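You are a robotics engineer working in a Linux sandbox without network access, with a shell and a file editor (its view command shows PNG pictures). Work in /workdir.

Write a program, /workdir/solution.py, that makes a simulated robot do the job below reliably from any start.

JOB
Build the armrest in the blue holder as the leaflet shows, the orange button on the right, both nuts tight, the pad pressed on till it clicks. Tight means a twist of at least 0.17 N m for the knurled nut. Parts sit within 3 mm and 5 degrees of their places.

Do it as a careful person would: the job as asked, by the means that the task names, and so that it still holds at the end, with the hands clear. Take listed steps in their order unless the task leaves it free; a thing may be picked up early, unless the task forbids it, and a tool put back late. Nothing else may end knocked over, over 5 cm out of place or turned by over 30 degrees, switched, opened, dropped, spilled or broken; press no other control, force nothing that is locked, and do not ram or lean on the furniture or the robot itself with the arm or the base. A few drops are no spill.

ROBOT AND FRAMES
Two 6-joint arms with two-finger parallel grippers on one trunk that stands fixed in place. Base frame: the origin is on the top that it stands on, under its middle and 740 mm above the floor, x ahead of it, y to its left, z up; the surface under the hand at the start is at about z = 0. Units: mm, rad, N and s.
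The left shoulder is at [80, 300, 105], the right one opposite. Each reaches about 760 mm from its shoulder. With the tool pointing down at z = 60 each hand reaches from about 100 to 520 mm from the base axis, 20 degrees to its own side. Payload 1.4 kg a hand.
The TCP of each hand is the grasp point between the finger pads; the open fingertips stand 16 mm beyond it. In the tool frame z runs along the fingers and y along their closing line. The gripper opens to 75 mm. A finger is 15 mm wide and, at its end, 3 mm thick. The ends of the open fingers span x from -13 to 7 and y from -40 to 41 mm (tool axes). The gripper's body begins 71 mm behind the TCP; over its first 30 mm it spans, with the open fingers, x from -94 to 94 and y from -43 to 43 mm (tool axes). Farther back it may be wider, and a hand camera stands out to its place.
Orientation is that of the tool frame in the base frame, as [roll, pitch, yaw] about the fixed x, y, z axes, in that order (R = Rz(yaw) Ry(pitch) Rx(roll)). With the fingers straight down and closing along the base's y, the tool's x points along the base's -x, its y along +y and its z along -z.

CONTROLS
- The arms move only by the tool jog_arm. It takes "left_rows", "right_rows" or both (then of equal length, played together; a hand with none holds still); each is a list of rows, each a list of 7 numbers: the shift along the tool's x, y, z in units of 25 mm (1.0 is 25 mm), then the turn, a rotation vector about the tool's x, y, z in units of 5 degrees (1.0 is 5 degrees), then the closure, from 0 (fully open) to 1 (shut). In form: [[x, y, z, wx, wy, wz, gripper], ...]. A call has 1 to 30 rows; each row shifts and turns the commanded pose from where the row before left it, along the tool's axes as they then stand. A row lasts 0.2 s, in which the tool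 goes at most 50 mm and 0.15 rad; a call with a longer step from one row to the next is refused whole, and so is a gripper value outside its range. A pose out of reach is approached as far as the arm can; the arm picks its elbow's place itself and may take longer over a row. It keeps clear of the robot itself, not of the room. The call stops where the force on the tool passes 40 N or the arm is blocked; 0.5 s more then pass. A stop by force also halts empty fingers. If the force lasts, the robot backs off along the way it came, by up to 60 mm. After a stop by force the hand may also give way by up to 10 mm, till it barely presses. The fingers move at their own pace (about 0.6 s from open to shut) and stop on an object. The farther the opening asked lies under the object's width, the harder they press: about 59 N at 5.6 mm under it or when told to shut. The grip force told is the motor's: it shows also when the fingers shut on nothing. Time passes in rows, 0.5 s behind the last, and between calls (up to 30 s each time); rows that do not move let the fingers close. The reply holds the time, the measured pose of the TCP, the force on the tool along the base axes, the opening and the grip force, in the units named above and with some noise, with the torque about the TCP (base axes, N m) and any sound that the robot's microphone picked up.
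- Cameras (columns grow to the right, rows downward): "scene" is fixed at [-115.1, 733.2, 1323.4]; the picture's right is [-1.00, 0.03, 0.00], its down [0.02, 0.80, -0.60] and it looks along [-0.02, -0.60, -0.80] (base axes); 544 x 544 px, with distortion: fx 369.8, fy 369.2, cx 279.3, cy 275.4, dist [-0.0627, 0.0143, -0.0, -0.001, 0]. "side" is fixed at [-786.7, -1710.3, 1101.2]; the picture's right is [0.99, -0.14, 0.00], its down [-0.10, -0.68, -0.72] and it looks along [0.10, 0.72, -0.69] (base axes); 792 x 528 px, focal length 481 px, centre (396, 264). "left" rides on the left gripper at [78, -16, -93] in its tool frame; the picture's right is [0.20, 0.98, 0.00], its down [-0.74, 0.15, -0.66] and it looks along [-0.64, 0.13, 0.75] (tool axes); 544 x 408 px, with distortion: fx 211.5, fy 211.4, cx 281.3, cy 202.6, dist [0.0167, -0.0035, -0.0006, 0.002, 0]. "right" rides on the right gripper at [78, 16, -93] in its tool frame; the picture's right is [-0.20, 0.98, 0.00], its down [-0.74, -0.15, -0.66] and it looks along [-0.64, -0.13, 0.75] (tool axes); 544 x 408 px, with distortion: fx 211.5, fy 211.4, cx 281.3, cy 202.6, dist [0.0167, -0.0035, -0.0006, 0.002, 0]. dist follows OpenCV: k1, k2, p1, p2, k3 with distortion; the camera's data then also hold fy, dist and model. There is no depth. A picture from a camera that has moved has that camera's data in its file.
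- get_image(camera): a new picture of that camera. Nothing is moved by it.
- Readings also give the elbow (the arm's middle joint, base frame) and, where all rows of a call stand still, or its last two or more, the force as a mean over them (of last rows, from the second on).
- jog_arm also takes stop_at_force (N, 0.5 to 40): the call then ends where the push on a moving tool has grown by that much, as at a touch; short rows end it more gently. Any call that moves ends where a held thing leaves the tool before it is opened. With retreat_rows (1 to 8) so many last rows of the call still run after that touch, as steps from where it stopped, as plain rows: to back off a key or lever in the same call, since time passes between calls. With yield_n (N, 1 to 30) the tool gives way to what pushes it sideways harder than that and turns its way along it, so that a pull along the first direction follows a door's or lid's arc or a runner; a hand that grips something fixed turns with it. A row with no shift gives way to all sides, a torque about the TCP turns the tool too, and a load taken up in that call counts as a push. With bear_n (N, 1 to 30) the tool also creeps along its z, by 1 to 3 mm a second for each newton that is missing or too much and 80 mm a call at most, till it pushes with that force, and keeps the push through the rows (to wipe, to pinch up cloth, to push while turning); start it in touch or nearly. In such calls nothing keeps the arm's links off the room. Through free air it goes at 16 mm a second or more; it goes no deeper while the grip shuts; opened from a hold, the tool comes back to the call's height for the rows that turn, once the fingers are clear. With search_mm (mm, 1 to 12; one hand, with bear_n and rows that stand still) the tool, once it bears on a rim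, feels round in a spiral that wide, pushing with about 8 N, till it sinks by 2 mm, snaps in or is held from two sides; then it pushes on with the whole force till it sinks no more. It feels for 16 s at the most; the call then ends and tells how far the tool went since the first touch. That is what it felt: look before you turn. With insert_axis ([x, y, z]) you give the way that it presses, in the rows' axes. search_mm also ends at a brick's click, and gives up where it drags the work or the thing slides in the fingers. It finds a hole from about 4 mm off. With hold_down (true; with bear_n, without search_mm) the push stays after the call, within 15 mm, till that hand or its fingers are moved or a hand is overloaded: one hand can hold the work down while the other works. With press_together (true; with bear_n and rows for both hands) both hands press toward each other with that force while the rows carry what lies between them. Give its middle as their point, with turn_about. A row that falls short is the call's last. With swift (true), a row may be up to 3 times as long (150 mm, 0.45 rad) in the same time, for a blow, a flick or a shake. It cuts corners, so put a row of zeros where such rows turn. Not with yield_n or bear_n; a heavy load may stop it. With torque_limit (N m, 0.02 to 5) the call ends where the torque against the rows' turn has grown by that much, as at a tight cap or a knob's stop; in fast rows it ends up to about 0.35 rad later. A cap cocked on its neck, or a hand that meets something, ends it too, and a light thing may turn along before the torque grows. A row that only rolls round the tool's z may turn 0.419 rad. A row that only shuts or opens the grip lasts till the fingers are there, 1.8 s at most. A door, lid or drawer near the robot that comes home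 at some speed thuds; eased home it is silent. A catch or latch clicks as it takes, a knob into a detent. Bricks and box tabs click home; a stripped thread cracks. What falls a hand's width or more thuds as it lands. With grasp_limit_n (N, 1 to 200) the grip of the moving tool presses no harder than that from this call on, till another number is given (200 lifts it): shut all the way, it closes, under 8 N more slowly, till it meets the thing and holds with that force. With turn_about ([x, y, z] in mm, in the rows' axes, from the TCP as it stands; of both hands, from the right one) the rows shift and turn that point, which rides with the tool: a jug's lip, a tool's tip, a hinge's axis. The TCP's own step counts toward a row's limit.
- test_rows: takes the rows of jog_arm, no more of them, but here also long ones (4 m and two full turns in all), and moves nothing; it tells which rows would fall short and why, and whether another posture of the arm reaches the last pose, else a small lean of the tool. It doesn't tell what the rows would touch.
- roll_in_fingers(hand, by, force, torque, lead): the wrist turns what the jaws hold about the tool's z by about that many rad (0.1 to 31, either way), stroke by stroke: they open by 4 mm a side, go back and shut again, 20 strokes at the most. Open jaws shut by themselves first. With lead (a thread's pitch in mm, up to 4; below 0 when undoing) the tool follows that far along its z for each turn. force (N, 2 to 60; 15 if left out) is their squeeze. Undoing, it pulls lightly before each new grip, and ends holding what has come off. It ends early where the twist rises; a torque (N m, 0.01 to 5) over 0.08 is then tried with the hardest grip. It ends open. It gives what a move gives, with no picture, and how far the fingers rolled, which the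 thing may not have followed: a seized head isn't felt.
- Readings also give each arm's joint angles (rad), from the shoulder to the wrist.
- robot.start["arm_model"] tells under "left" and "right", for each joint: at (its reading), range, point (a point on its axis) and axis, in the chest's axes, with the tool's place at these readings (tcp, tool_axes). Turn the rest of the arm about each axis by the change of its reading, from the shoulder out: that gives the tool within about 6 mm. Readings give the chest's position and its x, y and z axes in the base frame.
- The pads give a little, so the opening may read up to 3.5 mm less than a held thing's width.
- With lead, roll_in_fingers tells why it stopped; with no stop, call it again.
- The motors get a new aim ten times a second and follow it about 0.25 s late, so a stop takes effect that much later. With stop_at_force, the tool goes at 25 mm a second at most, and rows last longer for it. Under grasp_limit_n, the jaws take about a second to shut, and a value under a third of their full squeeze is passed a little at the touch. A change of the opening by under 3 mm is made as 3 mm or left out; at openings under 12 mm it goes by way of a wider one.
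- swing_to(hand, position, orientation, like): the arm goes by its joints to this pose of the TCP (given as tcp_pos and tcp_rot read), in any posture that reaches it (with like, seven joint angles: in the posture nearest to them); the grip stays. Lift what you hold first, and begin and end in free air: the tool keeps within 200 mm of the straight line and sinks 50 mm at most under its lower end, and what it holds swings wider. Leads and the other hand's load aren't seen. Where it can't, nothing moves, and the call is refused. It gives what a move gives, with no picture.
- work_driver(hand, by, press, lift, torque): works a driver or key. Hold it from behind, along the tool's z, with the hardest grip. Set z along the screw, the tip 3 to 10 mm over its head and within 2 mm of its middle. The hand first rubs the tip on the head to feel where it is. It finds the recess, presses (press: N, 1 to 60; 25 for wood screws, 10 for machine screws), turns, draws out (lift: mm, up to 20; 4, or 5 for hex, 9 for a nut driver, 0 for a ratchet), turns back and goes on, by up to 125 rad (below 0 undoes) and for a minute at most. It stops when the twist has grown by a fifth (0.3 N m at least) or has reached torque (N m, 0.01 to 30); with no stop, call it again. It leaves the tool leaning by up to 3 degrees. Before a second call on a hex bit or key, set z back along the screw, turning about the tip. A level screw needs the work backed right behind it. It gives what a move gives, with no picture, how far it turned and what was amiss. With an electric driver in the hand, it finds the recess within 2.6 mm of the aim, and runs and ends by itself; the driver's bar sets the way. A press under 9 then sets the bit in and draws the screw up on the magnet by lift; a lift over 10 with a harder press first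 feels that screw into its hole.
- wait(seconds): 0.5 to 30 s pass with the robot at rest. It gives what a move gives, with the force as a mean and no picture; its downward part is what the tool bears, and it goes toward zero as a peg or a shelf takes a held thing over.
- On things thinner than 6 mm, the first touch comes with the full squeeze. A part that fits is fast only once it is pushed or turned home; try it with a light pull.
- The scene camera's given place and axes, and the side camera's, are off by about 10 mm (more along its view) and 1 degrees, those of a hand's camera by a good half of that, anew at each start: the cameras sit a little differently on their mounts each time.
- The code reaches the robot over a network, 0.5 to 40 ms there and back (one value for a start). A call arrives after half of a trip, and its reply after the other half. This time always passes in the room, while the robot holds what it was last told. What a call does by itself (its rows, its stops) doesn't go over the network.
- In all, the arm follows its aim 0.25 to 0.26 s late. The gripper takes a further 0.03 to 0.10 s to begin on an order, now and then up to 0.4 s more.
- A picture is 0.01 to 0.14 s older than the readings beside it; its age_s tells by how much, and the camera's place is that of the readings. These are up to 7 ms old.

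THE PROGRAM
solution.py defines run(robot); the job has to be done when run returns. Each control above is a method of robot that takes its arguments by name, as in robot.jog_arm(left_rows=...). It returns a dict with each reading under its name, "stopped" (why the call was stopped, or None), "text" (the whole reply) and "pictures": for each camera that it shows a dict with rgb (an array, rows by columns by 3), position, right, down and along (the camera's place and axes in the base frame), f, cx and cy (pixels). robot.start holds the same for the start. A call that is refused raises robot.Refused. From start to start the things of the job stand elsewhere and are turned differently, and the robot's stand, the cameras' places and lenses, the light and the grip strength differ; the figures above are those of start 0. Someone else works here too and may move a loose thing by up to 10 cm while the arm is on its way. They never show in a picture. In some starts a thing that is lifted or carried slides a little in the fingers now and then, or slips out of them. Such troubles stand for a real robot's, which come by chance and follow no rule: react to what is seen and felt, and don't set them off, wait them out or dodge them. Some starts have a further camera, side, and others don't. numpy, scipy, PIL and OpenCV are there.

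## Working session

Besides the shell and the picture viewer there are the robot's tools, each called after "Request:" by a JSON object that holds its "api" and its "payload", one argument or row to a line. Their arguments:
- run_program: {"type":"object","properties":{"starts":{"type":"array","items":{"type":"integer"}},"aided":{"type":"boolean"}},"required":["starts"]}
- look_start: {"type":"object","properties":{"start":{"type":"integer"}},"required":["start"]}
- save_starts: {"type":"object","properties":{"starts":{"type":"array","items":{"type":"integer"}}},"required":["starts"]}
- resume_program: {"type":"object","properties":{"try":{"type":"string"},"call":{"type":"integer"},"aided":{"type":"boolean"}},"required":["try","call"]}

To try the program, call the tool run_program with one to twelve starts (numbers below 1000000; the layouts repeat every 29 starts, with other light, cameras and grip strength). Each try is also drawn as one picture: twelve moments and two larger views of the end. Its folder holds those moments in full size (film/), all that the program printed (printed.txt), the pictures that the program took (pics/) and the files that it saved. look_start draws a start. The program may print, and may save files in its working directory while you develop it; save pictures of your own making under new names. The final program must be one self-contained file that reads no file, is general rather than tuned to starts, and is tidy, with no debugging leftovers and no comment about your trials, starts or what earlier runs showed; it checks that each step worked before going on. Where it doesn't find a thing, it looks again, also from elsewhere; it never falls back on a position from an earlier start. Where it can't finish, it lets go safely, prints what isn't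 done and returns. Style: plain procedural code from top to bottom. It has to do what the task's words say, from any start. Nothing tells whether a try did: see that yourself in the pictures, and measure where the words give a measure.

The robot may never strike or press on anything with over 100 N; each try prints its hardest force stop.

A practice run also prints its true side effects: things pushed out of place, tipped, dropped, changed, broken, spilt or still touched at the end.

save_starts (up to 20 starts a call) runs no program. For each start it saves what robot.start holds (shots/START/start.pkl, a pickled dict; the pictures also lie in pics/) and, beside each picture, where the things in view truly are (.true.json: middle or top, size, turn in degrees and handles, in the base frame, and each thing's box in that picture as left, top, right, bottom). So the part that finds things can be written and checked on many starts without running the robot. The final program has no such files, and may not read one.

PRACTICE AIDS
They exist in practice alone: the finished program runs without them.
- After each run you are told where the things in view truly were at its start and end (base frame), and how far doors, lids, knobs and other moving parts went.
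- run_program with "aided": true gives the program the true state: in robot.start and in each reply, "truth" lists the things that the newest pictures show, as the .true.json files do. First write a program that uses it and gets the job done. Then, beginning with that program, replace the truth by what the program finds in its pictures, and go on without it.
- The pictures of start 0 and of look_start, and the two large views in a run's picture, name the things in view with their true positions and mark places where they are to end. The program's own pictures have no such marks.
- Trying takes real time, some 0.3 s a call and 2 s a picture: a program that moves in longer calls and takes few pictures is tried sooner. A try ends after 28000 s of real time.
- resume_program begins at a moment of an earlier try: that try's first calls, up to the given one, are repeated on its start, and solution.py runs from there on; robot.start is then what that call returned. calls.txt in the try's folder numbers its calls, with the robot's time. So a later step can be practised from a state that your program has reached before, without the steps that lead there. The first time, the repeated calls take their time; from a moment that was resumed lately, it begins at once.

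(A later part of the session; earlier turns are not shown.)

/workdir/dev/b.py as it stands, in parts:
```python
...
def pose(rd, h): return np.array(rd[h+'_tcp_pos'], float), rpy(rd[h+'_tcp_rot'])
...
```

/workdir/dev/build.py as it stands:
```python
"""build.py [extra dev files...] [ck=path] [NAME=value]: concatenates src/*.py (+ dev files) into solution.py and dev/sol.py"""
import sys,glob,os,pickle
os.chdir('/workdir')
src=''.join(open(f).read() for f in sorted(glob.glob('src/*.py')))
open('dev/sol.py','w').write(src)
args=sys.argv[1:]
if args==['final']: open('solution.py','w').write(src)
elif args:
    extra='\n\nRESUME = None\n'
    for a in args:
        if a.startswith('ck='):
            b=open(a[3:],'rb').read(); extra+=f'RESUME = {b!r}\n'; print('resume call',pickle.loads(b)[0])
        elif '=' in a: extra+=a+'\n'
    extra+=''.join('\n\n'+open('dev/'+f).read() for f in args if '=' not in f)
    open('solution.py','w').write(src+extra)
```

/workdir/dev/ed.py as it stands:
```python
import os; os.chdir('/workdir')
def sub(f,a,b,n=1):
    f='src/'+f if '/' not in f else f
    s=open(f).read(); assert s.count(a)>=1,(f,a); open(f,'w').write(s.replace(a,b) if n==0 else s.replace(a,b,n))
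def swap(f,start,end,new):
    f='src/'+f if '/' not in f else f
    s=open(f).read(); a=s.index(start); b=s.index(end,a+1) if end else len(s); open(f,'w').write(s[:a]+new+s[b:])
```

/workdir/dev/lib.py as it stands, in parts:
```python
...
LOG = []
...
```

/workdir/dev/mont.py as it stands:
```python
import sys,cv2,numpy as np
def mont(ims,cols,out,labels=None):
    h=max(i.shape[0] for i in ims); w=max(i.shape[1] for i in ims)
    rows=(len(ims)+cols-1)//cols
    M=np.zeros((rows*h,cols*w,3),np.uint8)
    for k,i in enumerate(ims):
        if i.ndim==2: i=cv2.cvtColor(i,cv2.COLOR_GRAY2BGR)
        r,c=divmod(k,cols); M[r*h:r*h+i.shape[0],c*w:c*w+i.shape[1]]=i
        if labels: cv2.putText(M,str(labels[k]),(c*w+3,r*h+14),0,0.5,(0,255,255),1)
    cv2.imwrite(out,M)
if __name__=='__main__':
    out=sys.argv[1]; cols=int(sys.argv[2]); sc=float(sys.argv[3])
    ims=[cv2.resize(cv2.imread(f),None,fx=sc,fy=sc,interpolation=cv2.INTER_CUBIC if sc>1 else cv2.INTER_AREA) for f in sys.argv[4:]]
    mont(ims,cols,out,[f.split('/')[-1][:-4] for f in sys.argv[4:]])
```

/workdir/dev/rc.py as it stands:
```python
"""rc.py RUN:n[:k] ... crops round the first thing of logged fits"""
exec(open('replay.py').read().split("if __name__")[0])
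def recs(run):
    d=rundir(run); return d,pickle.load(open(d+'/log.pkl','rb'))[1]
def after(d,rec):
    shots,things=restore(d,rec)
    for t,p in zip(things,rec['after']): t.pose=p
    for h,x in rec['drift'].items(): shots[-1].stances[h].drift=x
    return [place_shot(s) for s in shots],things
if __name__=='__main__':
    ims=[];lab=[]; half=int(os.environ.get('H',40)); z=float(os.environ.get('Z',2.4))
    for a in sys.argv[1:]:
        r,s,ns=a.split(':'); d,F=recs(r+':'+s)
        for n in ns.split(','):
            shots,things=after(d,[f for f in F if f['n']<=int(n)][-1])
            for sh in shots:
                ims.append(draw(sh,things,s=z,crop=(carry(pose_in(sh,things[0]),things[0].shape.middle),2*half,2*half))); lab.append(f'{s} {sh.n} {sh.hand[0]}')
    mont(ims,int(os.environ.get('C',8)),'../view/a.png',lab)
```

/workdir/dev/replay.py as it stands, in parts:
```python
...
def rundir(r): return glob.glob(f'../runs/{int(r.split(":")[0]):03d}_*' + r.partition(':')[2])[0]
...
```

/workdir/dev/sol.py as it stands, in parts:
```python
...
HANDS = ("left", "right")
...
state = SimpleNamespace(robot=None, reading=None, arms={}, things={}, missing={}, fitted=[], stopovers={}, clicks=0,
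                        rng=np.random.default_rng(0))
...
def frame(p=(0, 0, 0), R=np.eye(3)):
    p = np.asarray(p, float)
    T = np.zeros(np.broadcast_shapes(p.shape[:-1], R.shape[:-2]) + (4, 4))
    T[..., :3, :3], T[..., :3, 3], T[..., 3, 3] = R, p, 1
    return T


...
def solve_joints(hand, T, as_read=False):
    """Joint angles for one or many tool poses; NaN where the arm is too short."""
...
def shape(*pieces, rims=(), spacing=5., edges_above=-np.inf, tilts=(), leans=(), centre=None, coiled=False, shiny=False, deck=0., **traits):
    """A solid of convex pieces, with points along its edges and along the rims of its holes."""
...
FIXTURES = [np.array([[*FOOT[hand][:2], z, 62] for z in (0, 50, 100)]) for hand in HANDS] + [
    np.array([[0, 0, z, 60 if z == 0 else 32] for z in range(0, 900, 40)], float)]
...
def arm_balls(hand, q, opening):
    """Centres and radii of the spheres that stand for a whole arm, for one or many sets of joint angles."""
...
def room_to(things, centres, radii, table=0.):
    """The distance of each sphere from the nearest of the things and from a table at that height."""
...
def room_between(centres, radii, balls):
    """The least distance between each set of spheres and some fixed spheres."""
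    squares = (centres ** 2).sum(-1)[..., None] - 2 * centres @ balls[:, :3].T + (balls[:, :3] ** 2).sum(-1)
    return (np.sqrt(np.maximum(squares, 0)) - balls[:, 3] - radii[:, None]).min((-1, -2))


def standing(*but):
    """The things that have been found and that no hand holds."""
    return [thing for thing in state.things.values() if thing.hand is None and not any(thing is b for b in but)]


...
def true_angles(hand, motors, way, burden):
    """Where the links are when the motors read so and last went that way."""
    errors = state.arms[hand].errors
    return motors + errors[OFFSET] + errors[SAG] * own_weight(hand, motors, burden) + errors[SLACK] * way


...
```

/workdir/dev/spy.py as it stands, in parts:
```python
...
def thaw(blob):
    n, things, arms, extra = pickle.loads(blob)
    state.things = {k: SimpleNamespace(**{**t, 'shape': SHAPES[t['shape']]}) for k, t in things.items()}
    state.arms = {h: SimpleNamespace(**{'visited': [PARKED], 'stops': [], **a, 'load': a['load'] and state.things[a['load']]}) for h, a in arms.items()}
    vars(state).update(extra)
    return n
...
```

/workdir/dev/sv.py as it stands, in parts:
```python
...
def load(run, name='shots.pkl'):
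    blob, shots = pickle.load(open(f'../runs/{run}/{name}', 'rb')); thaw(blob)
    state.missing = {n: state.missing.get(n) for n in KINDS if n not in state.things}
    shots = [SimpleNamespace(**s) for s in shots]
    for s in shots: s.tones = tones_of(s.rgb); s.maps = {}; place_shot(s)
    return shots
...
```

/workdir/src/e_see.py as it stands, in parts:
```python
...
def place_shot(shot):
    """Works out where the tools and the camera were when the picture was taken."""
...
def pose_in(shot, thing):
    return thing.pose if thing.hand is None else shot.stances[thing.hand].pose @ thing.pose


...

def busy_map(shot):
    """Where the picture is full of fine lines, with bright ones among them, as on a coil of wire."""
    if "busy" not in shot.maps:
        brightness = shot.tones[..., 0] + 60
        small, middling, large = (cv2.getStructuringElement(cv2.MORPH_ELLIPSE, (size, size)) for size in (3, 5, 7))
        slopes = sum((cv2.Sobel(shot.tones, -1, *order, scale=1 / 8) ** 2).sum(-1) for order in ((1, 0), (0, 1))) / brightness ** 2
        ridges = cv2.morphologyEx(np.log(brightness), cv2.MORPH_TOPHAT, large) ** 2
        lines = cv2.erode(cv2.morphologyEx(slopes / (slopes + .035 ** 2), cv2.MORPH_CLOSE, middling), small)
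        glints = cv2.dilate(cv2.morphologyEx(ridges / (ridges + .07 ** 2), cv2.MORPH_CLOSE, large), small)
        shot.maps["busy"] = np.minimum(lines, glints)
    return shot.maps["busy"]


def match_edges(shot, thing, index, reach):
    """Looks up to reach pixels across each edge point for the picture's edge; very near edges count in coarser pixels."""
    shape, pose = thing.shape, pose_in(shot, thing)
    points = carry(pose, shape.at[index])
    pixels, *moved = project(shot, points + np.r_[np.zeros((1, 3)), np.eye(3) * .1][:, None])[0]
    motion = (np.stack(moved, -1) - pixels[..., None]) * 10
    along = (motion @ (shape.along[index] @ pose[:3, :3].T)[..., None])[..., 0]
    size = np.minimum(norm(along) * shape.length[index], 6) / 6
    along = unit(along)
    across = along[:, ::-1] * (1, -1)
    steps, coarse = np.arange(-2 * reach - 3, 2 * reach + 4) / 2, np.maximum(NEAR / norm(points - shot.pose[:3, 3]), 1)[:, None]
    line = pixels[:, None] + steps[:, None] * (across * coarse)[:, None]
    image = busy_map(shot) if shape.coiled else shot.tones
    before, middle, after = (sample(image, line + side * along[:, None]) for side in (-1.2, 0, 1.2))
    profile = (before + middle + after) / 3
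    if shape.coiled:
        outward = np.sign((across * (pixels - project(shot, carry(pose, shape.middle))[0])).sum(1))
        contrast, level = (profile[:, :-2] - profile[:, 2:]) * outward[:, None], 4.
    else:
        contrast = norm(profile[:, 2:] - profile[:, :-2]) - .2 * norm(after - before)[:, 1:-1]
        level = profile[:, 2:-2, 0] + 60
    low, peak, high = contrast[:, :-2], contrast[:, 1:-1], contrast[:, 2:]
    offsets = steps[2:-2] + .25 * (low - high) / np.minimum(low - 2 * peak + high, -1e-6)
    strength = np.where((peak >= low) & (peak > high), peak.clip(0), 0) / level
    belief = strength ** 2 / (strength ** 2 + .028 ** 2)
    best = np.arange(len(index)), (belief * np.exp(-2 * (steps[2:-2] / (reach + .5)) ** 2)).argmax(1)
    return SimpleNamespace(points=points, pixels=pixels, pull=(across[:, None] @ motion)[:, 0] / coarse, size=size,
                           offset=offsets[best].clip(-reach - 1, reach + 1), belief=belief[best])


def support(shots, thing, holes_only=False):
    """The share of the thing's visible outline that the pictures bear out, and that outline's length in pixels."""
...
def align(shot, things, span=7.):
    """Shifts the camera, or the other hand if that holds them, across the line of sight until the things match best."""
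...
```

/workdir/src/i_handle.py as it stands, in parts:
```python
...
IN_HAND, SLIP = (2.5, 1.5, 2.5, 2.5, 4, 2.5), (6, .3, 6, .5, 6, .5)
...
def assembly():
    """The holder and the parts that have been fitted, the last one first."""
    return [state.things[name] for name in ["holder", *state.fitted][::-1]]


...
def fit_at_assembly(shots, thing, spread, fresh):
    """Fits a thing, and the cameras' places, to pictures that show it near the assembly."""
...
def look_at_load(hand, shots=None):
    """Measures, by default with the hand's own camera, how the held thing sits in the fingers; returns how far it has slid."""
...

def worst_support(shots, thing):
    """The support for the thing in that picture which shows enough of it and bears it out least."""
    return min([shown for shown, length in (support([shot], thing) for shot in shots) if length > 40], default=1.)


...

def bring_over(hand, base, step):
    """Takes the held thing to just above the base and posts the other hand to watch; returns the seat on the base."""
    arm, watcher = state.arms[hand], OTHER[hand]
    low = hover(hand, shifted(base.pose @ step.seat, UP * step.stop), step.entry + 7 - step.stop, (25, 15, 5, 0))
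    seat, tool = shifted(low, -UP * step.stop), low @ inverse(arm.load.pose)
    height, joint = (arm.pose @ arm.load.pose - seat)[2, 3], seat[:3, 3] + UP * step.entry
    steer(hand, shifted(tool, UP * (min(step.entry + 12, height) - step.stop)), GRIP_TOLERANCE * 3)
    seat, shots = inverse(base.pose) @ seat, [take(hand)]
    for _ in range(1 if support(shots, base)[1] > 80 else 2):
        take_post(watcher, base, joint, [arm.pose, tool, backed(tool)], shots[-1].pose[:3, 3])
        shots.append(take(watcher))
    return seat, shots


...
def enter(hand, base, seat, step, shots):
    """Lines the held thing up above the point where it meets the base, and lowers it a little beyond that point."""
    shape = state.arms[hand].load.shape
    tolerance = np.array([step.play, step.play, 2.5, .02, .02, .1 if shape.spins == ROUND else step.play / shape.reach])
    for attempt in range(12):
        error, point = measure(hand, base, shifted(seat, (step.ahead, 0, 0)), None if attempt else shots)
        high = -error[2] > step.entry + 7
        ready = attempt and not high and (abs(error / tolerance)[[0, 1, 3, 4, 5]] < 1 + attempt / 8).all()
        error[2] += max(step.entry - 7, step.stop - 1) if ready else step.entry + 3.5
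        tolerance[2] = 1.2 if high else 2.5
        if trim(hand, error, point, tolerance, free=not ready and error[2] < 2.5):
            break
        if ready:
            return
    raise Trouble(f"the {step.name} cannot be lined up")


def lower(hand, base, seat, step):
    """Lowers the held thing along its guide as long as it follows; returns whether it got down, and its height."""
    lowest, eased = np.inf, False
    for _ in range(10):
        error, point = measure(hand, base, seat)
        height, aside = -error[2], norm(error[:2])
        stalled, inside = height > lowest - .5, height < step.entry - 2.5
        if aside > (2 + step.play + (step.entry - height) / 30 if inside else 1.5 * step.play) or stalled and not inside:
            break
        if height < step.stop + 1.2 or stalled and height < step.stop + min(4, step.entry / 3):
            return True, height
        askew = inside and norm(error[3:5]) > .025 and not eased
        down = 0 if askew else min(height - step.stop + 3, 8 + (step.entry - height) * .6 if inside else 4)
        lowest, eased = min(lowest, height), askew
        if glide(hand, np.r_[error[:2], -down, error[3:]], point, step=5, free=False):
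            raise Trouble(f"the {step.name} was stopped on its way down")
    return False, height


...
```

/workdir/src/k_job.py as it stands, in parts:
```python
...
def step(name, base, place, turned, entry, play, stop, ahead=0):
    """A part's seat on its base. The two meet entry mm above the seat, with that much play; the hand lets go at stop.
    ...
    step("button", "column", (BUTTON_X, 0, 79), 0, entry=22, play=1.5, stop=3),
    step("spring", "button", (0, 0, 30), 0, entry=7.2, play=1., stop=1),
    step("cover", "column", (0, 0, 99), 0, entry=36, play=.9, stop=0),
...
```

View /workdir/view/a.png

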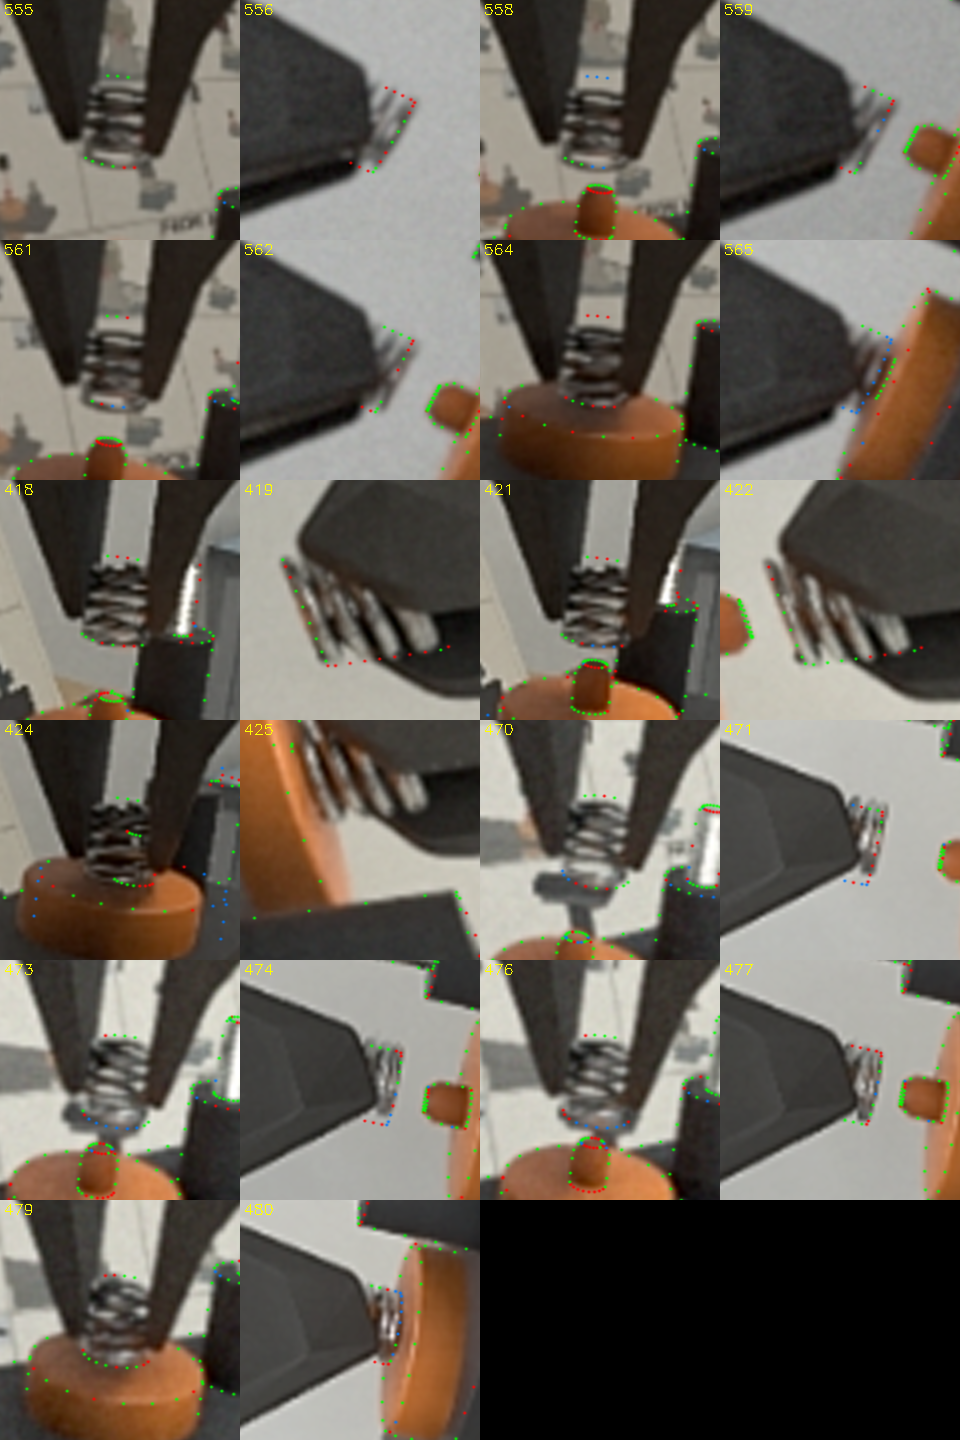

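```bash
cd /workdir/dev; export OPENBLAS_NUM_THREADS=1; cat > e.py <<'EOF'
from ed import *
swap('e_see.py','def busy_map','def match_edges','''def busy_map(shot, glinting):
    """Where the picture is full of fine lines, as on a coil of wire; against the table some of them glint."""
    if "busy" not in shot.maps:
        brightness = shot.tones[..., 0] + 60
        small, middling, large = (cv2.getStructuringElement(cv2.MORPH_ELLIPSE, (size, size)) for size in (3, 5, 7))
        slopes = sum((cv2.Sobel(shot.tones, -1, *order, scale=1 / 8) ** 2).sum(-1) for order in ((1, 0), (0, 1))) / brightness ** 2
        ridges = cv2.morphologyEx(np.log(brightness), cv2.MORPH_TOPHAT, large) ** 2
        lines = cv2.erode(cv2.morphologyEx(slopes / (slopes + .035 ** 2), cv2.MORPH_CLOSE, middling), small)
        glints = cv2.dilate(cv2.morphologyEx(ridges / (ridges + .07 ** 2), cv2.MORPH_CLOSE, large), small)
        shot.maps["busy"] = {False: lines, True: np.minimum(lines, glints)}
    return shot.maps["busy"][glinting]


''')
sub('e_see.py','busy_map(shot) if','busy_map(shot, bool(pose[2, 3] < 20)) if')
swap('i_handle.py','def worst_support','def bring_over','''def worst_support(shots, things):
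    """The support for the things in that picture which shows enough of them and bears them out least."""
    shown, lengths = np.array([[support([shot], thing) for thing in things] for shot in shots]).T
    return ((shown * lengths).sum(0) / (lengths.sum(0) + 1e-6))[lengths.sum(0) > 40].min(initial=1.)


def locate(hand, shots, fresh):
    """Finds where the held thing is against the assembly, in pictures of which the first is the hand's own."""
    thing, stance, best = state.arms[hand].load, shots[0].stances[hand], (-1,)
    for attempt in range(3):
        if attempt == 2 and not thing.shape.coiled:
            look_at_load(hand, shots)
        for shot in shots[1:] if attempt == 2 else ():
            align(shot, [thing], 11)
        fit_at_assembly([place_shot(shot) for shot in shots], thing, np.multiply(IN_HAND, .5), fresh or attempt)
        merit = min(worst_support(shots, [thing]) + .3 * thing.shape.coiled, worst_support(shots, assembly()) + .05)
        if merit - .04 * attempt > best[0]:
            best = merit - .04 * attempt, thing.pose, stance.drift
        _, thing.pose, stance.drift = best
        if best[0] > .64:
            break
    return pose_in(place_shot(shots[0]), thing)


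''')
EOF
python e.py; python build.py;  python rm.py 32:139:spring 32:125:column:326:356 32:121:bracket:100:135 2>&1 | cut -c1-150
```

```text
419 F old [  0.3  -2.2 -17.3  -0.3  -0.2] 0.79 0.77 new [  0.4  -1.9 -17.1  -0.6   0.3] 0.80 0.76 0.90 0.93 [-1.5  0.5  0. ]
422   old [ -0.4  -0.6 -11.1  -0.8  -0.1] 0.55 0.78 new [ -0.3  -0.4 -11.   -1.    0.4] 0.56 0.78 0.90 0.93 [-1.8  0.8  0.1]
425   old [ 0.1 -0.  -1.2 -0.6 -0.3] 0.39 0.27 new [-1.1  4.9  0.7 -0.8  0.2] 0.78 0.13 0.70 0.89 [-0.8 -4.  -1.4]
326 F old [ -2.   -0.4 -85.1   0.4  -0.3] 0.84 0.30 new [ -3.3  -4.6 -81.6  -0.5  -1. ] 0.85 0.70 0.00 0.73 [ 1.3  4.3 -4. ]
329   old [ -4.5  -2.2 -84.4   0.1  -0.1] 0.83 0.52 new [ -3.2  -5.8 -81.6  -0.6  -0.3] 0.86 0.66 0.00 0.75 [ 1.4  4.4 -3.1]
332   old [ -2.5  -6.  -85.6  -1.1  -0.4] 0.81 0.77 new [ -0.9  -7.  -83.   -0.9  -0.6] 0.86 0.72 0.00 0.76 [ 1.6  4.6 -2.8]
335   old [ -0.5  -0.  -81.7   0.   -0.9] 0.80 0.87 new [  1.2  -0.1 -78.7   0.6  -1. ] 0.86 0.71 0.00 0.75 [ 1.6  4.7 -2.7]
338   old [ -2.    0.6 -74.3   1.   -0.3] 0.80 0.76 new [ -0.7   0.4 -72.7   0.9  -0.8] 0.86 0.75 0.00 0.76 [ 2.3  4.4 -2.2]
341   old [ -2.4   0.8 -74.6  -1.2   1.2] 0.81 0.87 new [ -0.8   0.4 -73.5  -1.2   0.7] 0.87 0.78 0.00 0.77 [ 2.9  4.  -1.4]
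344   old [ -3.    1.9 -81.1  -1.3   1.3] 0.81 0.87 new [ -2.2   1.7 -80.6  -1.4   0.8] 0.86 0.84 0.00 0.79 [ 2.9  3.9 -0.4]
347   old [ -1.7  -0.3 -76.4  -0.9   0.3] 0.82 0.86 new [ -1.4  -0.3 -76.3  -1.1   0. ] 0.86 0.87 0.00 0.77 [ 3.2  3.8 -0.6]
350   old [ -0.9  -0.6 -76.5  -1.    0.1] 0.83 0.88 new [ -0.8  -0.6 -76.5  -1.1  -0.1] 0.85 0.88 0.00 0.76 [ 3.5  3.8 -0.6]
353   old [ -1.3  -0.6 -76.1  -0.7  -0.1] 0.83 0.87 new [ -1.5  -0.5 -76.2  -0.8  -0.2] 0.86 0.88 0.00 0.77 [ 3.4  3.8 -0.1]
356   old [ -0.6  -0.9 -76.3  -0.7  -0.2] 0.83 0.85 new [ -0.8  -0.8 -76.4  -0.7  -0.2] 0.86 0.88 0.00 0.77 [ 3.6  3.6 -0.5]
100 F old [  2.6   2.1 -45.7   0.2  -0.9] 0.72 0.82 new [  3.1   2.3 -45.8   0.2  -0.9] 0.72 0.83 0.00 0.78 [-0.2 -0.5  1. ]
103   old [  1.4   1.  -35.9   0.2  -0.9] 0.66 0.79 new [  2.4   1.9 -36.3   0.2  -0.8] 0.70 0.82 0.00 0.77 [-0.6 -0.8  1.1]
106   old [ -3.4   2.2 -28.5   0.3  -0. ] 0.69 0.75 new [ -1.6   3.7 -29.5   0.4  -0.1] 0.72 0.82 0.00 0.77 [-0.7 -1.4  1.4]
109   old [  2.5   1.4 -30.4  -0.1  -1. ] 0.68 0.82 new [  4.6   3.  -31.3  -0.1  -1. ] 0.73 0.87 0.00 0.79 [-1.4 -1.4  1.3]
112   old [  2.2   1.2 -33.3   0.2  -0.7] 0.63 0.79 new [  4.5   3.  -34.2   0.1  -0.6] 0.72 0.85 0.00 0.77 [-1.6 -1.4  1.5]
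115   old [  0.7   0.9 -35.1   0.5  -0.4] 0.64 0.76 new [  3.4   3.  -36.1   0.3  -0.1] 0.71 0.83 0.00 0.79 [-1.9 -1.7  1.6]
118   old [ -1.2   1.2 -28.8   0.6   0.1] 0.63 0.78 new [  1.8   3.6 -30.1   0.4   0.4] 0.71 0.88 0.00 0.80 [-1.8 -1.8  1.9]
121   old [ -0.3   1.9 -29.2   0.3   0.1] 0.65 0.81 new [  2.6   4.1 -30.3   0.3   0.1] 0.71 0.88 0.00 0.79 [-1.6 -1.8  2. ]
124   old [  3.8   0.8 -35.4   0.3  -0.8] 0.65 0.80 new [  6.5   2.9 -36.3   0.2  -0.6] 0.71 0.84 0.00 0.78 [-1.5 -1.7  1.8]
127   old [  1.3   0.2 -35.1   0.4  -0.2] 0.63 0.79 new [  3.9   2.3 -36.1   0.2   0. ] 0.72 0.83 0.00 0.79 [-1.6 -1.7  1.8]
130   old [  1.2  -0.3 -29.1   0.1  -0.1] 0.63 0.79 new [  4.1   2.1 -30.4   0.1  -0. ] 0.70 0.89 0.00 0.79 [-1.9 -1.8  1.7]
133   old [  0.3   2.  -29.3   0.4   0. ] 0.66 0.81 new [  3.2   4.2 -30.4   0.4   0.1] 0.73 0.88 0.00 0.80 [-1.7 -1.8  1.8]
```

```bash
cd /workdir/dev; export OPENBLAS_NUM_THREADS=1; FULL=1 python rm.py 32:125:column:326:326 2>&1 | cut -c1-150
```

```text
326 F old [ -2.   -0.4 -85.1   0.4  -0.3] 0.84 0.30 new [ -3.3  -4.6 -81.6  -0.5  -1. ] 0.85 0.70 0.00 0.73 [ 1.3  4.3 -4. ]
```

View /workdir/view/a.png

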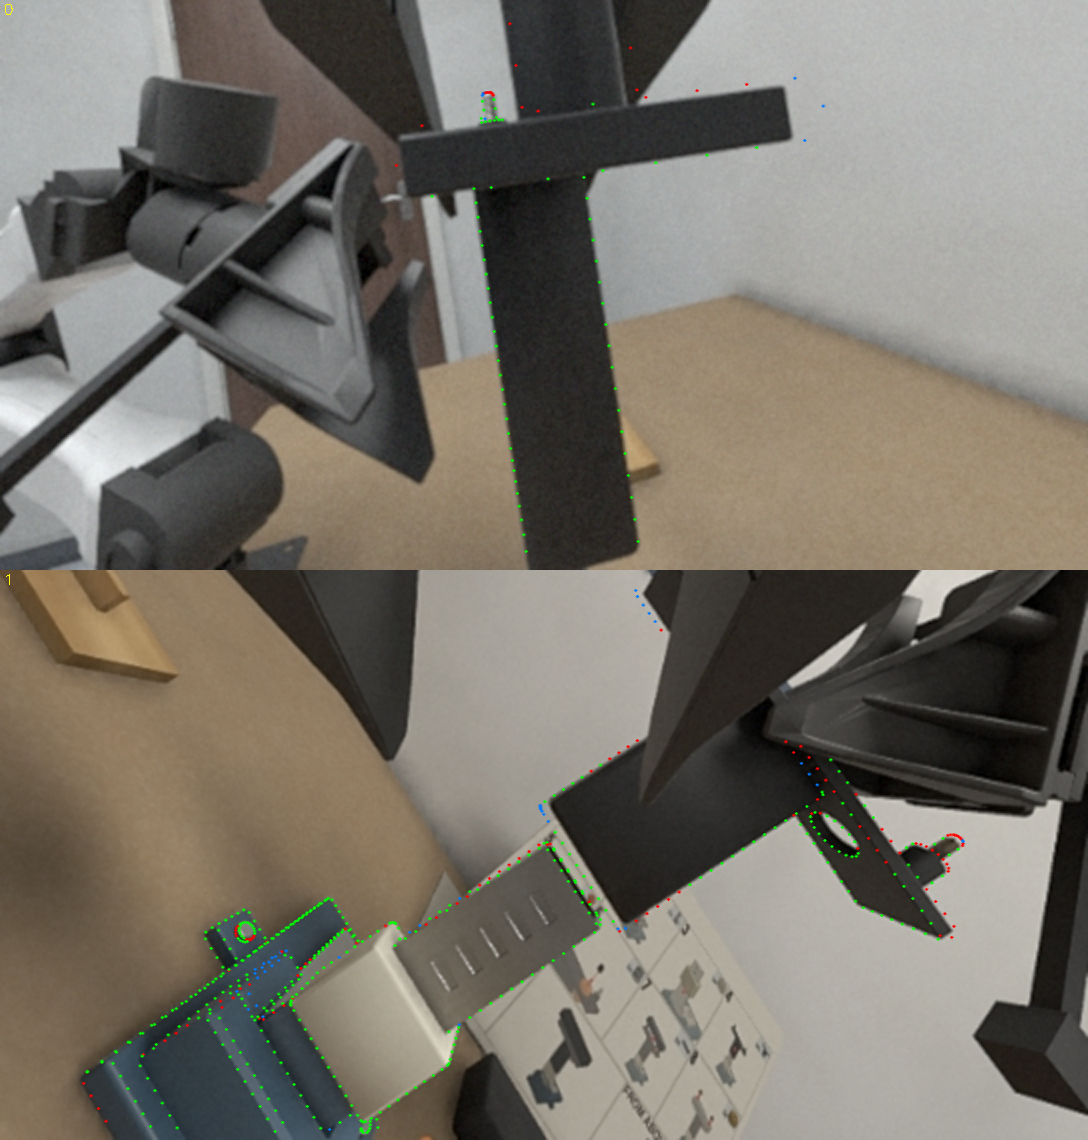

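```bash
cd /workdir/dev; cat > e.py <<'EOF'
from ed import *
sub('i_handle.py','max(step.entry - 7, step.stop - 1) if ready','max(step.entry - 7, step.stop) if ready')
sub('i_handle.py','''        if aside > (2 + step.play + (step.entry - height) / 30 if inside else 1.5 * step.play) or stalled and not inside:
            break
        if height < step.stop + 1.2 or stalled and height < step.stop + min(4, step.entry / 3):
            return True, height
''','''        if aside < 6.5 and height < step.stop + (min(4, step.entry / 3) if stalled else 1.2):
            return True, height
        if aside > (2 + step.play + (step.entry - height) / 30 if inside else 1.5 * step.play) or stalled and not inside:
            break
''')
sub('k_job.py','entry=7.2, play=1., stop=1)','entry=7.2, play=1., stop=1.5)')
EOF
python e.py; cd ..; python -m pyflakes --version 2>/dev/null; python dev/build.py lib.py spy.py x_job.py UNTIL='"button"' ck=runs/032_start121/ck_survey.pkl
```

```text
resume call 74
```

Request:
{"api": "resume_program", "payload": {
  "try": "032_start121",
  "call": 74
}}

```text
start 121: the program ran to its end; ended at 511 s after 261 calls; force stops 0; side effects: none; picture: runs/037_start121/film.png
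truly, at the start (base frame, mm): arm bracket middle [511.0, 195.0, 83.0], turned 37.0 degrees; guide sleeve middle [167.0, 369.0, 20.0], turned 74.0 degrees; arm column middle [221.0, 478.0, 80.0], turned -171.0 degrees; height button middle [344.0, 0.0, 19.0], turned -101.0 degrees; head cover middle [330.0, -146.0, 13.0], turned -89.0 degrees; knurled nut middle [63.0, -97.0, 6.0], turned -57.0 degrees; arm pad middle [433.0, -129.0, 16.0], turned -79.0 degrees; column stand middle [246.0, 423.0, 16.0], turned -95.0 degrees; leaflet middle [605.0, -180.0, 133.0], turned -90.0 degrees; fittings board middle [256.0, -130.0, 6.0], turned -90.0 degrees
truly, at the end (base frame, mm): arm bracket middle [335.0, 100.0, 95.0], turned -89.0 degrees; guide sleeve middle [276.0, 99.0, 80.0], turned -89.0 degrees; arm column middle [276.0, 100.0, 168.0], turned -89.0 degrees; height button middle [344.0, 0.0, 19.0], turned -101.0 degrees; button spring middle [145.0, 89.0, 6.0], turned -108.0 degrees; head cover middle [330.0, -146.0, 13.0], turned -89.0 degrees; knurled nut middle [162.0, -109.0, 6.0], turned 157.0 degrees; knurled nut middle [63.0, -97.0, 6.0], turned -57.0 degrees; arm pad middle [433.0, -129.0, 16.0], turned -79.0 degrees; fittings board middle [256.0, -130.0, 6.0], turned -90.0 degrees; column stand middle [246.0, 423.0, 16.0], turned -95.0 degrees; leaflet middle [605.0, -180.0, 133.0], turned -90.0 degrees
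bracket does not go onto the holder. / SOUND 284 the right forearm leant on something, up to 10 N / SOUND 286 the right forearm leant on something, up to 8 N / SOUND 294 the right forearm leant on something, up to 5 N / SOUND 296 the right forearm leant on something, up to 4 N
done 3 calls 335 cpu 67 MB 482
```

```bash
cd /workdir; cut -c1-170 runs/037_start121/log.txt
```

```text
  inspect bracket left 3 [518.59 180.26  82.87] 0 False 0.75
move bracket left 3.6 6.0 None [-0.82  0.   -0.57]
  pick bracket [  0.84 373.46] [-1.27 -0.22 -0.96 -0.06 -0.    0.15] 84
  pick bracket [  0.84 382.13] [-1.83 -0.13 -1.52 -0.1   0.09  0.17] 86
  width 5.7 [-0.11 -0.6   0.98 -0.    0.    0.01]
  in hand 0.81 [-0.77 -0.21  0.05 -0.01  0.61 -0.2 ] 92
== checkpoint bracket_held call 92 t 188.9 cpu 9
  in hand 0.77 [ 0.42  0.05  0.3   0.08 -0.79  0.21] 95
  guide bracket [  6.2   1.9 -44.4   0.4  -1.6  -0.5] [[0.76, 0.87, 0.8], [0.0, 0.77, 0.79]] 101
  guide bracket [  5.2   0.3 -37.2  -1.3  -0.5   0.4] [[0.82, 0.78], [0.0, 0.79]] 104
  guide bracket [  0.3  -2.  -33.9   0.5  -1.1   0. ] [[0.81, 0.79], [0.0, 0.78]] 107
  guide bracket [  3.1   1.6 -35.1   0.8  -1.2  -0.4] [[0.84, 0.82], [0.0, 0.77]] 110
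  guide bracket [  0.6   0.8 -34.7   0.9  -0.5  -0. ] [[0.83, 0.77], [0.0, 0.77]] 113
  guide bracket [ -3.6   1.3 -28.9   0.7  -0.1  -0.1] [[0.83, 0.8], [0.0, 0.75]] 116
  guide bracket [  0.2   1.5 -31.4   0.4  -0.6   0.2] [[0.82, 0.78], [0.0, 0.76]] 119
  guide bracket [ -0.4  -0.4 -30.7   0.3  -0.6   0.1] [[0.81, 0.8], [0.0, 0.78]] 122
  guide bracket [ -0.3   2.4 -29.3   0.8  -1.2   0.5] [[0.82, 0.77], [0.0, 0.77]] 125
  guide bracket [  4.4   2.6 -35.5   1.   -1.7   0.5] [[0.81, 0.78], [0.0, 0.77]] 128
  guide bracket [  1.2  -0.2 -34.3   0.1  -1.4  -0.1] [[0.82, 0.81], [0.0, 0.77]] 131
  guide bracket [  1.   -0.3 -34.4   0.   -1.3  -0.1] [[0.82, 0.8], [0.0, 0.77]] 134
  guide bracket [ -1.7  -0.1 -29.1   0.4  -0.3   0. ] [[0.8, 0.75], [0.0, 0.77]] 137
Trying again: the bracket does not go onto the holder.
  in hand 0.81 [ 0.26 -0.12  0.18 -0.1  -0.98 -0.01] 139
  in hand 0.79 [-0.21  0.05  0.05 -0.08  0.08 -0.06] 143
  guide bracket [  4.3  -0.3 -41.8  -0.9  -1.1   0.1] [[0.72, 0.87, 0.79], [0.0, 0.81, 0.7]] 149
  guide bracket [  1.6  -0.3 -35.8  -1.3  -0.8   0.3] [[0.8, 0.77], [0.0, 0.68]] 152
  guide bracket [ -1.8  -1.2 -34.7  -0.2  -1.1  -0.1] [[0.83, 0.73], [0.0, 0.69]] 155
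  guide bracket [ -0.1   0.7 -34.4  -0.3  -1.2   0.5] [[0.77, 0.77], [0.0, 0.7]] 158
  guide bracket [ -1.8   0.7 -29.8  -0.2  -0.5   0.2] [[0.8, 0.82], [0.0, 0.69]] 161
  guide bracket [  2.9   0.7 -33.   -0.5  -0.9   0.2] [[0.75, 0.8], [0.0, 0.71]] 164
  guide bracket [ -0.4  -1.2 -33.1  -0.4  -0.5  -0.1] [[0.79, 0.78], [0.0, 0.71]] 167
  guide bracket [ -0.8  -1.4 -24.3  -0.4  -0.8  -0. ] [[0.8, 0.85], [0.18, 0.69]] 170
  guide bracket [  0.2   0.4 -12.1   0.2  -0.4  -0.1] [[0.8, 0.87], [0.74, 0.69]] 173
  guide bracket [-0.2  0.6 -0.1 -0.3  0.1 -0.3] [[0.79, 0.9], [0.73, 0.69]] 176
  seated bracket [ 0.12 -0.36  0.28] [  0.83 945.2 ]
== checkpoint bracket call 181 t 267.2 cpu 18
  inspect sleeve left 3 [179.86 364.51  20.32] 0 False 0.81
move sleeve left 8.7 54.0 [448.23 431.83   0.  ] [ 0.34  0.   -0.94]
  pick sleeve [  0.86 366.81] [-0.03  0.41 -0.2  -0.03 -0.04 -0.03] 190
  pick sleeve [  0.82 394.61] [ 0.43  0.49 -0.26 -0.05 -0.08  0.13] 192
  width 53.5 [-0.43 -0.19  0.41 -0.01  0.   -0.  ]
  in hand 0.76 [ 0.25  0.12  0.13 -0.    0.1  -0.04] 197
  in hand 0.9 [-1.27 -0.05  1.91 -0.11 -3.3   0.03] 199
  on table [ 0.12  0.88  0.82 -0.    0.01  0.  ]
  inspect sleeve left 3 [448.33 431.24  19.86] 0 False 0.79
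move sleeve left 4.0 54.0 None [-0.71  0.   -0.71]
  pick sleeve [  0.77 368.42] [-0.19 -1.13 -0.43  0.07 -0.05  0.13] 212
  pick sleeve [  0.72 405.48] [-0.25 -1.04 -0.5   0.    0.01 -1.21] 214
  width 53.5 [ 0.54  0.48 -0.23 -0.    0.   -0.  ]
  in hand 0.87 [-1.72 -0.1   1.17 -0.28  0.69 -0.24] 218
== checkpoint sleeve_held call 218 t 346.6 cpu 35
  in hand 0.93 [-0.2   0.09  0.26 -0.22  0.07 -0.1 ] 220
  guide sleeve [   1.    -0.6 -129.5    0.     0.4    0.4] [[0.89, 0.91], [0.77, 0.9]] 224
  guide sleeve [   0.3    1.2 -120.1   -0.     0.5    0.7] [[0.91, 0.86], [0.87, 0.89]] 227
  guide sleeve [   1.1   -0.  -119.6   -0.1    0.2    0.4] [[0.83, 0.89], [0.88, 0.89]] 230
  guide sleeve [  -0.4    0.2 -110.9    0.1    0.5   -0.3] [[0.77, 0.85], [0.88, 0.87]] 233
  guide sleeve [  -0.4    0.4 -100.1    0.1    0.3    0. ] [[0.78, 0.92], [0.87, 0.87]] 236
  guide sleeve [ -0.4  -0.  -84.    0.3   0.2  -0.1] [[0.89, 0.94], [0.86, 0.86]] 239
  guide sleeve [ -0.1   0.2 -54.7  -0.4  -0.2  -0.4] [[0.78, 0.85], [0.88, 0.86]] 242
  guide sleeve [  0.3   0.2 -21.9  -0.6  -0.2   0.2] [[0.77, 0.81], [0.86, 0.86]] 245
  seated sleeve [-0.11 -0.18 -0.13] [  0.81 369.66]
== checkpoint sleeve call 250 t 377.0 cpu 38
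  inspect column left 3 [237.25 472.01  79.35] 0 False 0.8
  holes [0.78 0.03]
move column left 10.7 40.0 [231.84 271.43   0.  ] [-0.34  0.   -0.94]
  pick column [  0.8  793.05] [ 0.34  0.99  0.28 -0.04 -0.04 -0.22] 260
  pick column [  0.83 799.15] [ 0.48  1.29  0.28  0.02 -0.12 -0.26] 262
  width 39.7 [0.01 0.19 0.56 0.   0.   0.01]
  in hand 0.83 [ 0.29  0.21 -0.32 -0.42  0.27 -0.67] 268
  in hand 0.86 [ 0.05 -0.   -0.04  0.01 -0.   -0.  ] 270
  on table [ 2.58 -1.3  -0.95 -0.   -0.01 -0.01]
  inspect column left 3 [229.31 272.79  67.78] 0 False 0.78
  holes [0.8  0.04]
move column right 4.6 40.0 None [-0.71  0.   -0.71]
   SOUND 284 the right forearm leant on something, up to 10 N
  pick column [  0.85 588.78] [-4.76  1.7   0.22  0.01  0.28  0.38] 285
   SOUND 286 the right forearm leant on something, up to 8 N
  pick column [  0.84 728.69] [-3.02  0.73 -0.12 -0.09  0.16  0.19] 288
  width 39.7 [ 1.04  0.84 -1.69 -0.01  0.01  0.01]
   SOUND 294 the right forearm leant on something, up to 5 N
  in hand 0.92 [ 0.   -3.31 -0.86  1.17  0.56 -1.5 ] 295
== checkpoint column_held call 295 t 471.8 cpu 58
   SOUND 296 the right forearm leant on something, up to 4 N
  in hand 0.88 [ 0.   -0.15 -0.01  0.06 -0.01 -0.09] 297
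  in hand 0.44 [-0.1  -0.04  0.09  0.02 -0.03  0.  ] 303
  guide column [  2.9  -4.3 -89.4   0.9  -0.4  -0.5] [[0.88, 0.13, 0.67], [0.0, 0.17, 0.77]] 303
  in hand 0.77 [ 0.15  0.1  -0.17 -0.03  0.02  0.01] 306
  guide column [ -1.9  -4.  -78.3   0.7   0.1   0.1] [[0.85, 0.71], [0.0, 0.86]] 306
  in hand 0.78 [ 0.15  0.09 -0.16  0.    0.03  0.08] 309
  guide column [  0.2  -3.3 -80.5   0.6   0.2  -0.1] [[0.85, 0.66], [0.0, 0.86]] 309
  in hand 0.77 [ 0.21  0.12 -0.22 -0.02  0.04  0.06] 312
  guide column [  1.    0.7 -81.6   1.4   0.4   0.1] [[0.85, 0.64], [0.0, 0.85]] 312
  guide column [ -0.5  -1.5 -72.9   1.6   0.3   0.2] [[0.87, 0.64], [0.0, 0.85]] 315
  in hand 0.77 [ 0.05 -0.01 -0.03 -0.01  0.01  0.  ] 318
  guide column [  0.6  -2.8 -73.9  -0.1   0.5  -0.1] [[0.84, 0.67], [0.0, 0.87]] 318
  guide column [  0.7  -0.6 -70.5  -0.8   0.7  -0.2] [[0.85, 0.66], [0.0, 0.84]] 321
  in hand 0.75 [ 0.1   0.05 -0.11 -0.    0.01  0.03] 324
  guide column [  0.9  -1.3 -59.6  -0.3   0.1   0. ] [[0.84, 0.6], [0.0, 0.84]] 324
  in hand 0.73 [ 0.08  0.02 -0.09  0.01  0.02  0.04] 327
  guide column [  0.3  -0.7 -42.9  -0.3   0.1   0. ] [[0.87, 0.55], [0.0, 0.83]] 327
  in hand 0.73 [ 0.06  0.01 -0.06  0.    0.01  0.  ] 330
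  guide column [  0.4  -0.9 -43.   -0.4  -0.   -0. ] [[0.86, 0.57], [0.0, 0.85]] 330
  seated column [-0.97  1.37 -1.82] [   0.77 1165.01]
== checkpoint column call 335 t 511.3 cpu 67
```

```bash
cd /workdir/dev; export OPENBLAS_NUM_THREADS=1; cat rc.py; cat > t.py <<'EOF'
exec(open('replay.py').read().split("if __name__")[0])
d=rundir('37:121'); LOG,F=pickle.load(open(d+'/log.pkl','rb'))
thaw(open(d+'/ck_column_held.pkl','rb').read())
for e in LOG:
    r=e['r']
    if 'leant' in r.get('text',''):
        q={h:true_angles(h,solve_joints(h,frame(r[h+'_tcp_pos'],Rotation.from_euler('xyz',r[h+'_tcp_rot']).as_matrix()),True),0,np.zeros(4)) for h in HANDS}
        c,rad=arm_balls('right',q['right'],50); out=[]
        for t in standing():
            x=room_to([t],c,rad,-np.inf); 
            if x.min()<30: out.append((t.name,round(x.min()),int(x.argmin()-len(c)),c[x.argmin()].round()))
        print(e['n'],q['right'],out,round(room_between(c,rad,np.column_stack(arm_balls('left',q['left'],75)))),round(room_between(c,rad,FIXTURES[2])))
EOF
python t.py; python replay.py 37:121 306 324
```

```text
"""rc.py RUN:n[:k] ... crops round the first thing of logged fits"""
exec(open('replay.py').read().split("if __name__")[0])
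def recs(run):
    d=rundir(run); return d,pickle.load(open(d+'/log.pkl','rb'))[1]
def after(d,rec):
    shots,things=restore(d,rec)
    for t,p in zip(things,rec['after']): t.pose=p
    for h,x in rec['drift'].items(): shots[-1].stances[h].drift=x
    return [place_shot(s) for s in shots],things
if __name__=='__main__':
    ims=[];lab=[]; half=int(os.environ.get('H',40)); z=float(os.environ.get('Z',2.4))
    for a in sys.argv[1:]:
        r,s,ns=a.split(':'); d,F=recs(r+':'+s)
        for n in ns.split(','):
            shots,things=after(d,[f for f in F if f['n']<=int(n)][-1])
            for sh in shots:
                ims.append(draw(sh,things,s=z,crop=(carry(pose_in(sh,things[0]),things[0].shape.middle),2*half,2*half))); lab.append(f'{s} {sh.n} {sh.hand[0]}')
    mont(ims,int(os.environ.get('C',8)),'../view/a.png',lab)
284 [1.33 0.66 1.04 0.7  1.89 0.38] [] 84 55
286 [1.36 0.77 0.96 0.68 1.86 0.36] [] 59 49
294 [1.35 0.85 0.75 0.84 1.87 0.35] [] 68 53
296 [ 0.92  0.52  0.56  1.43  1.1  -0.43] [] 234 151
```

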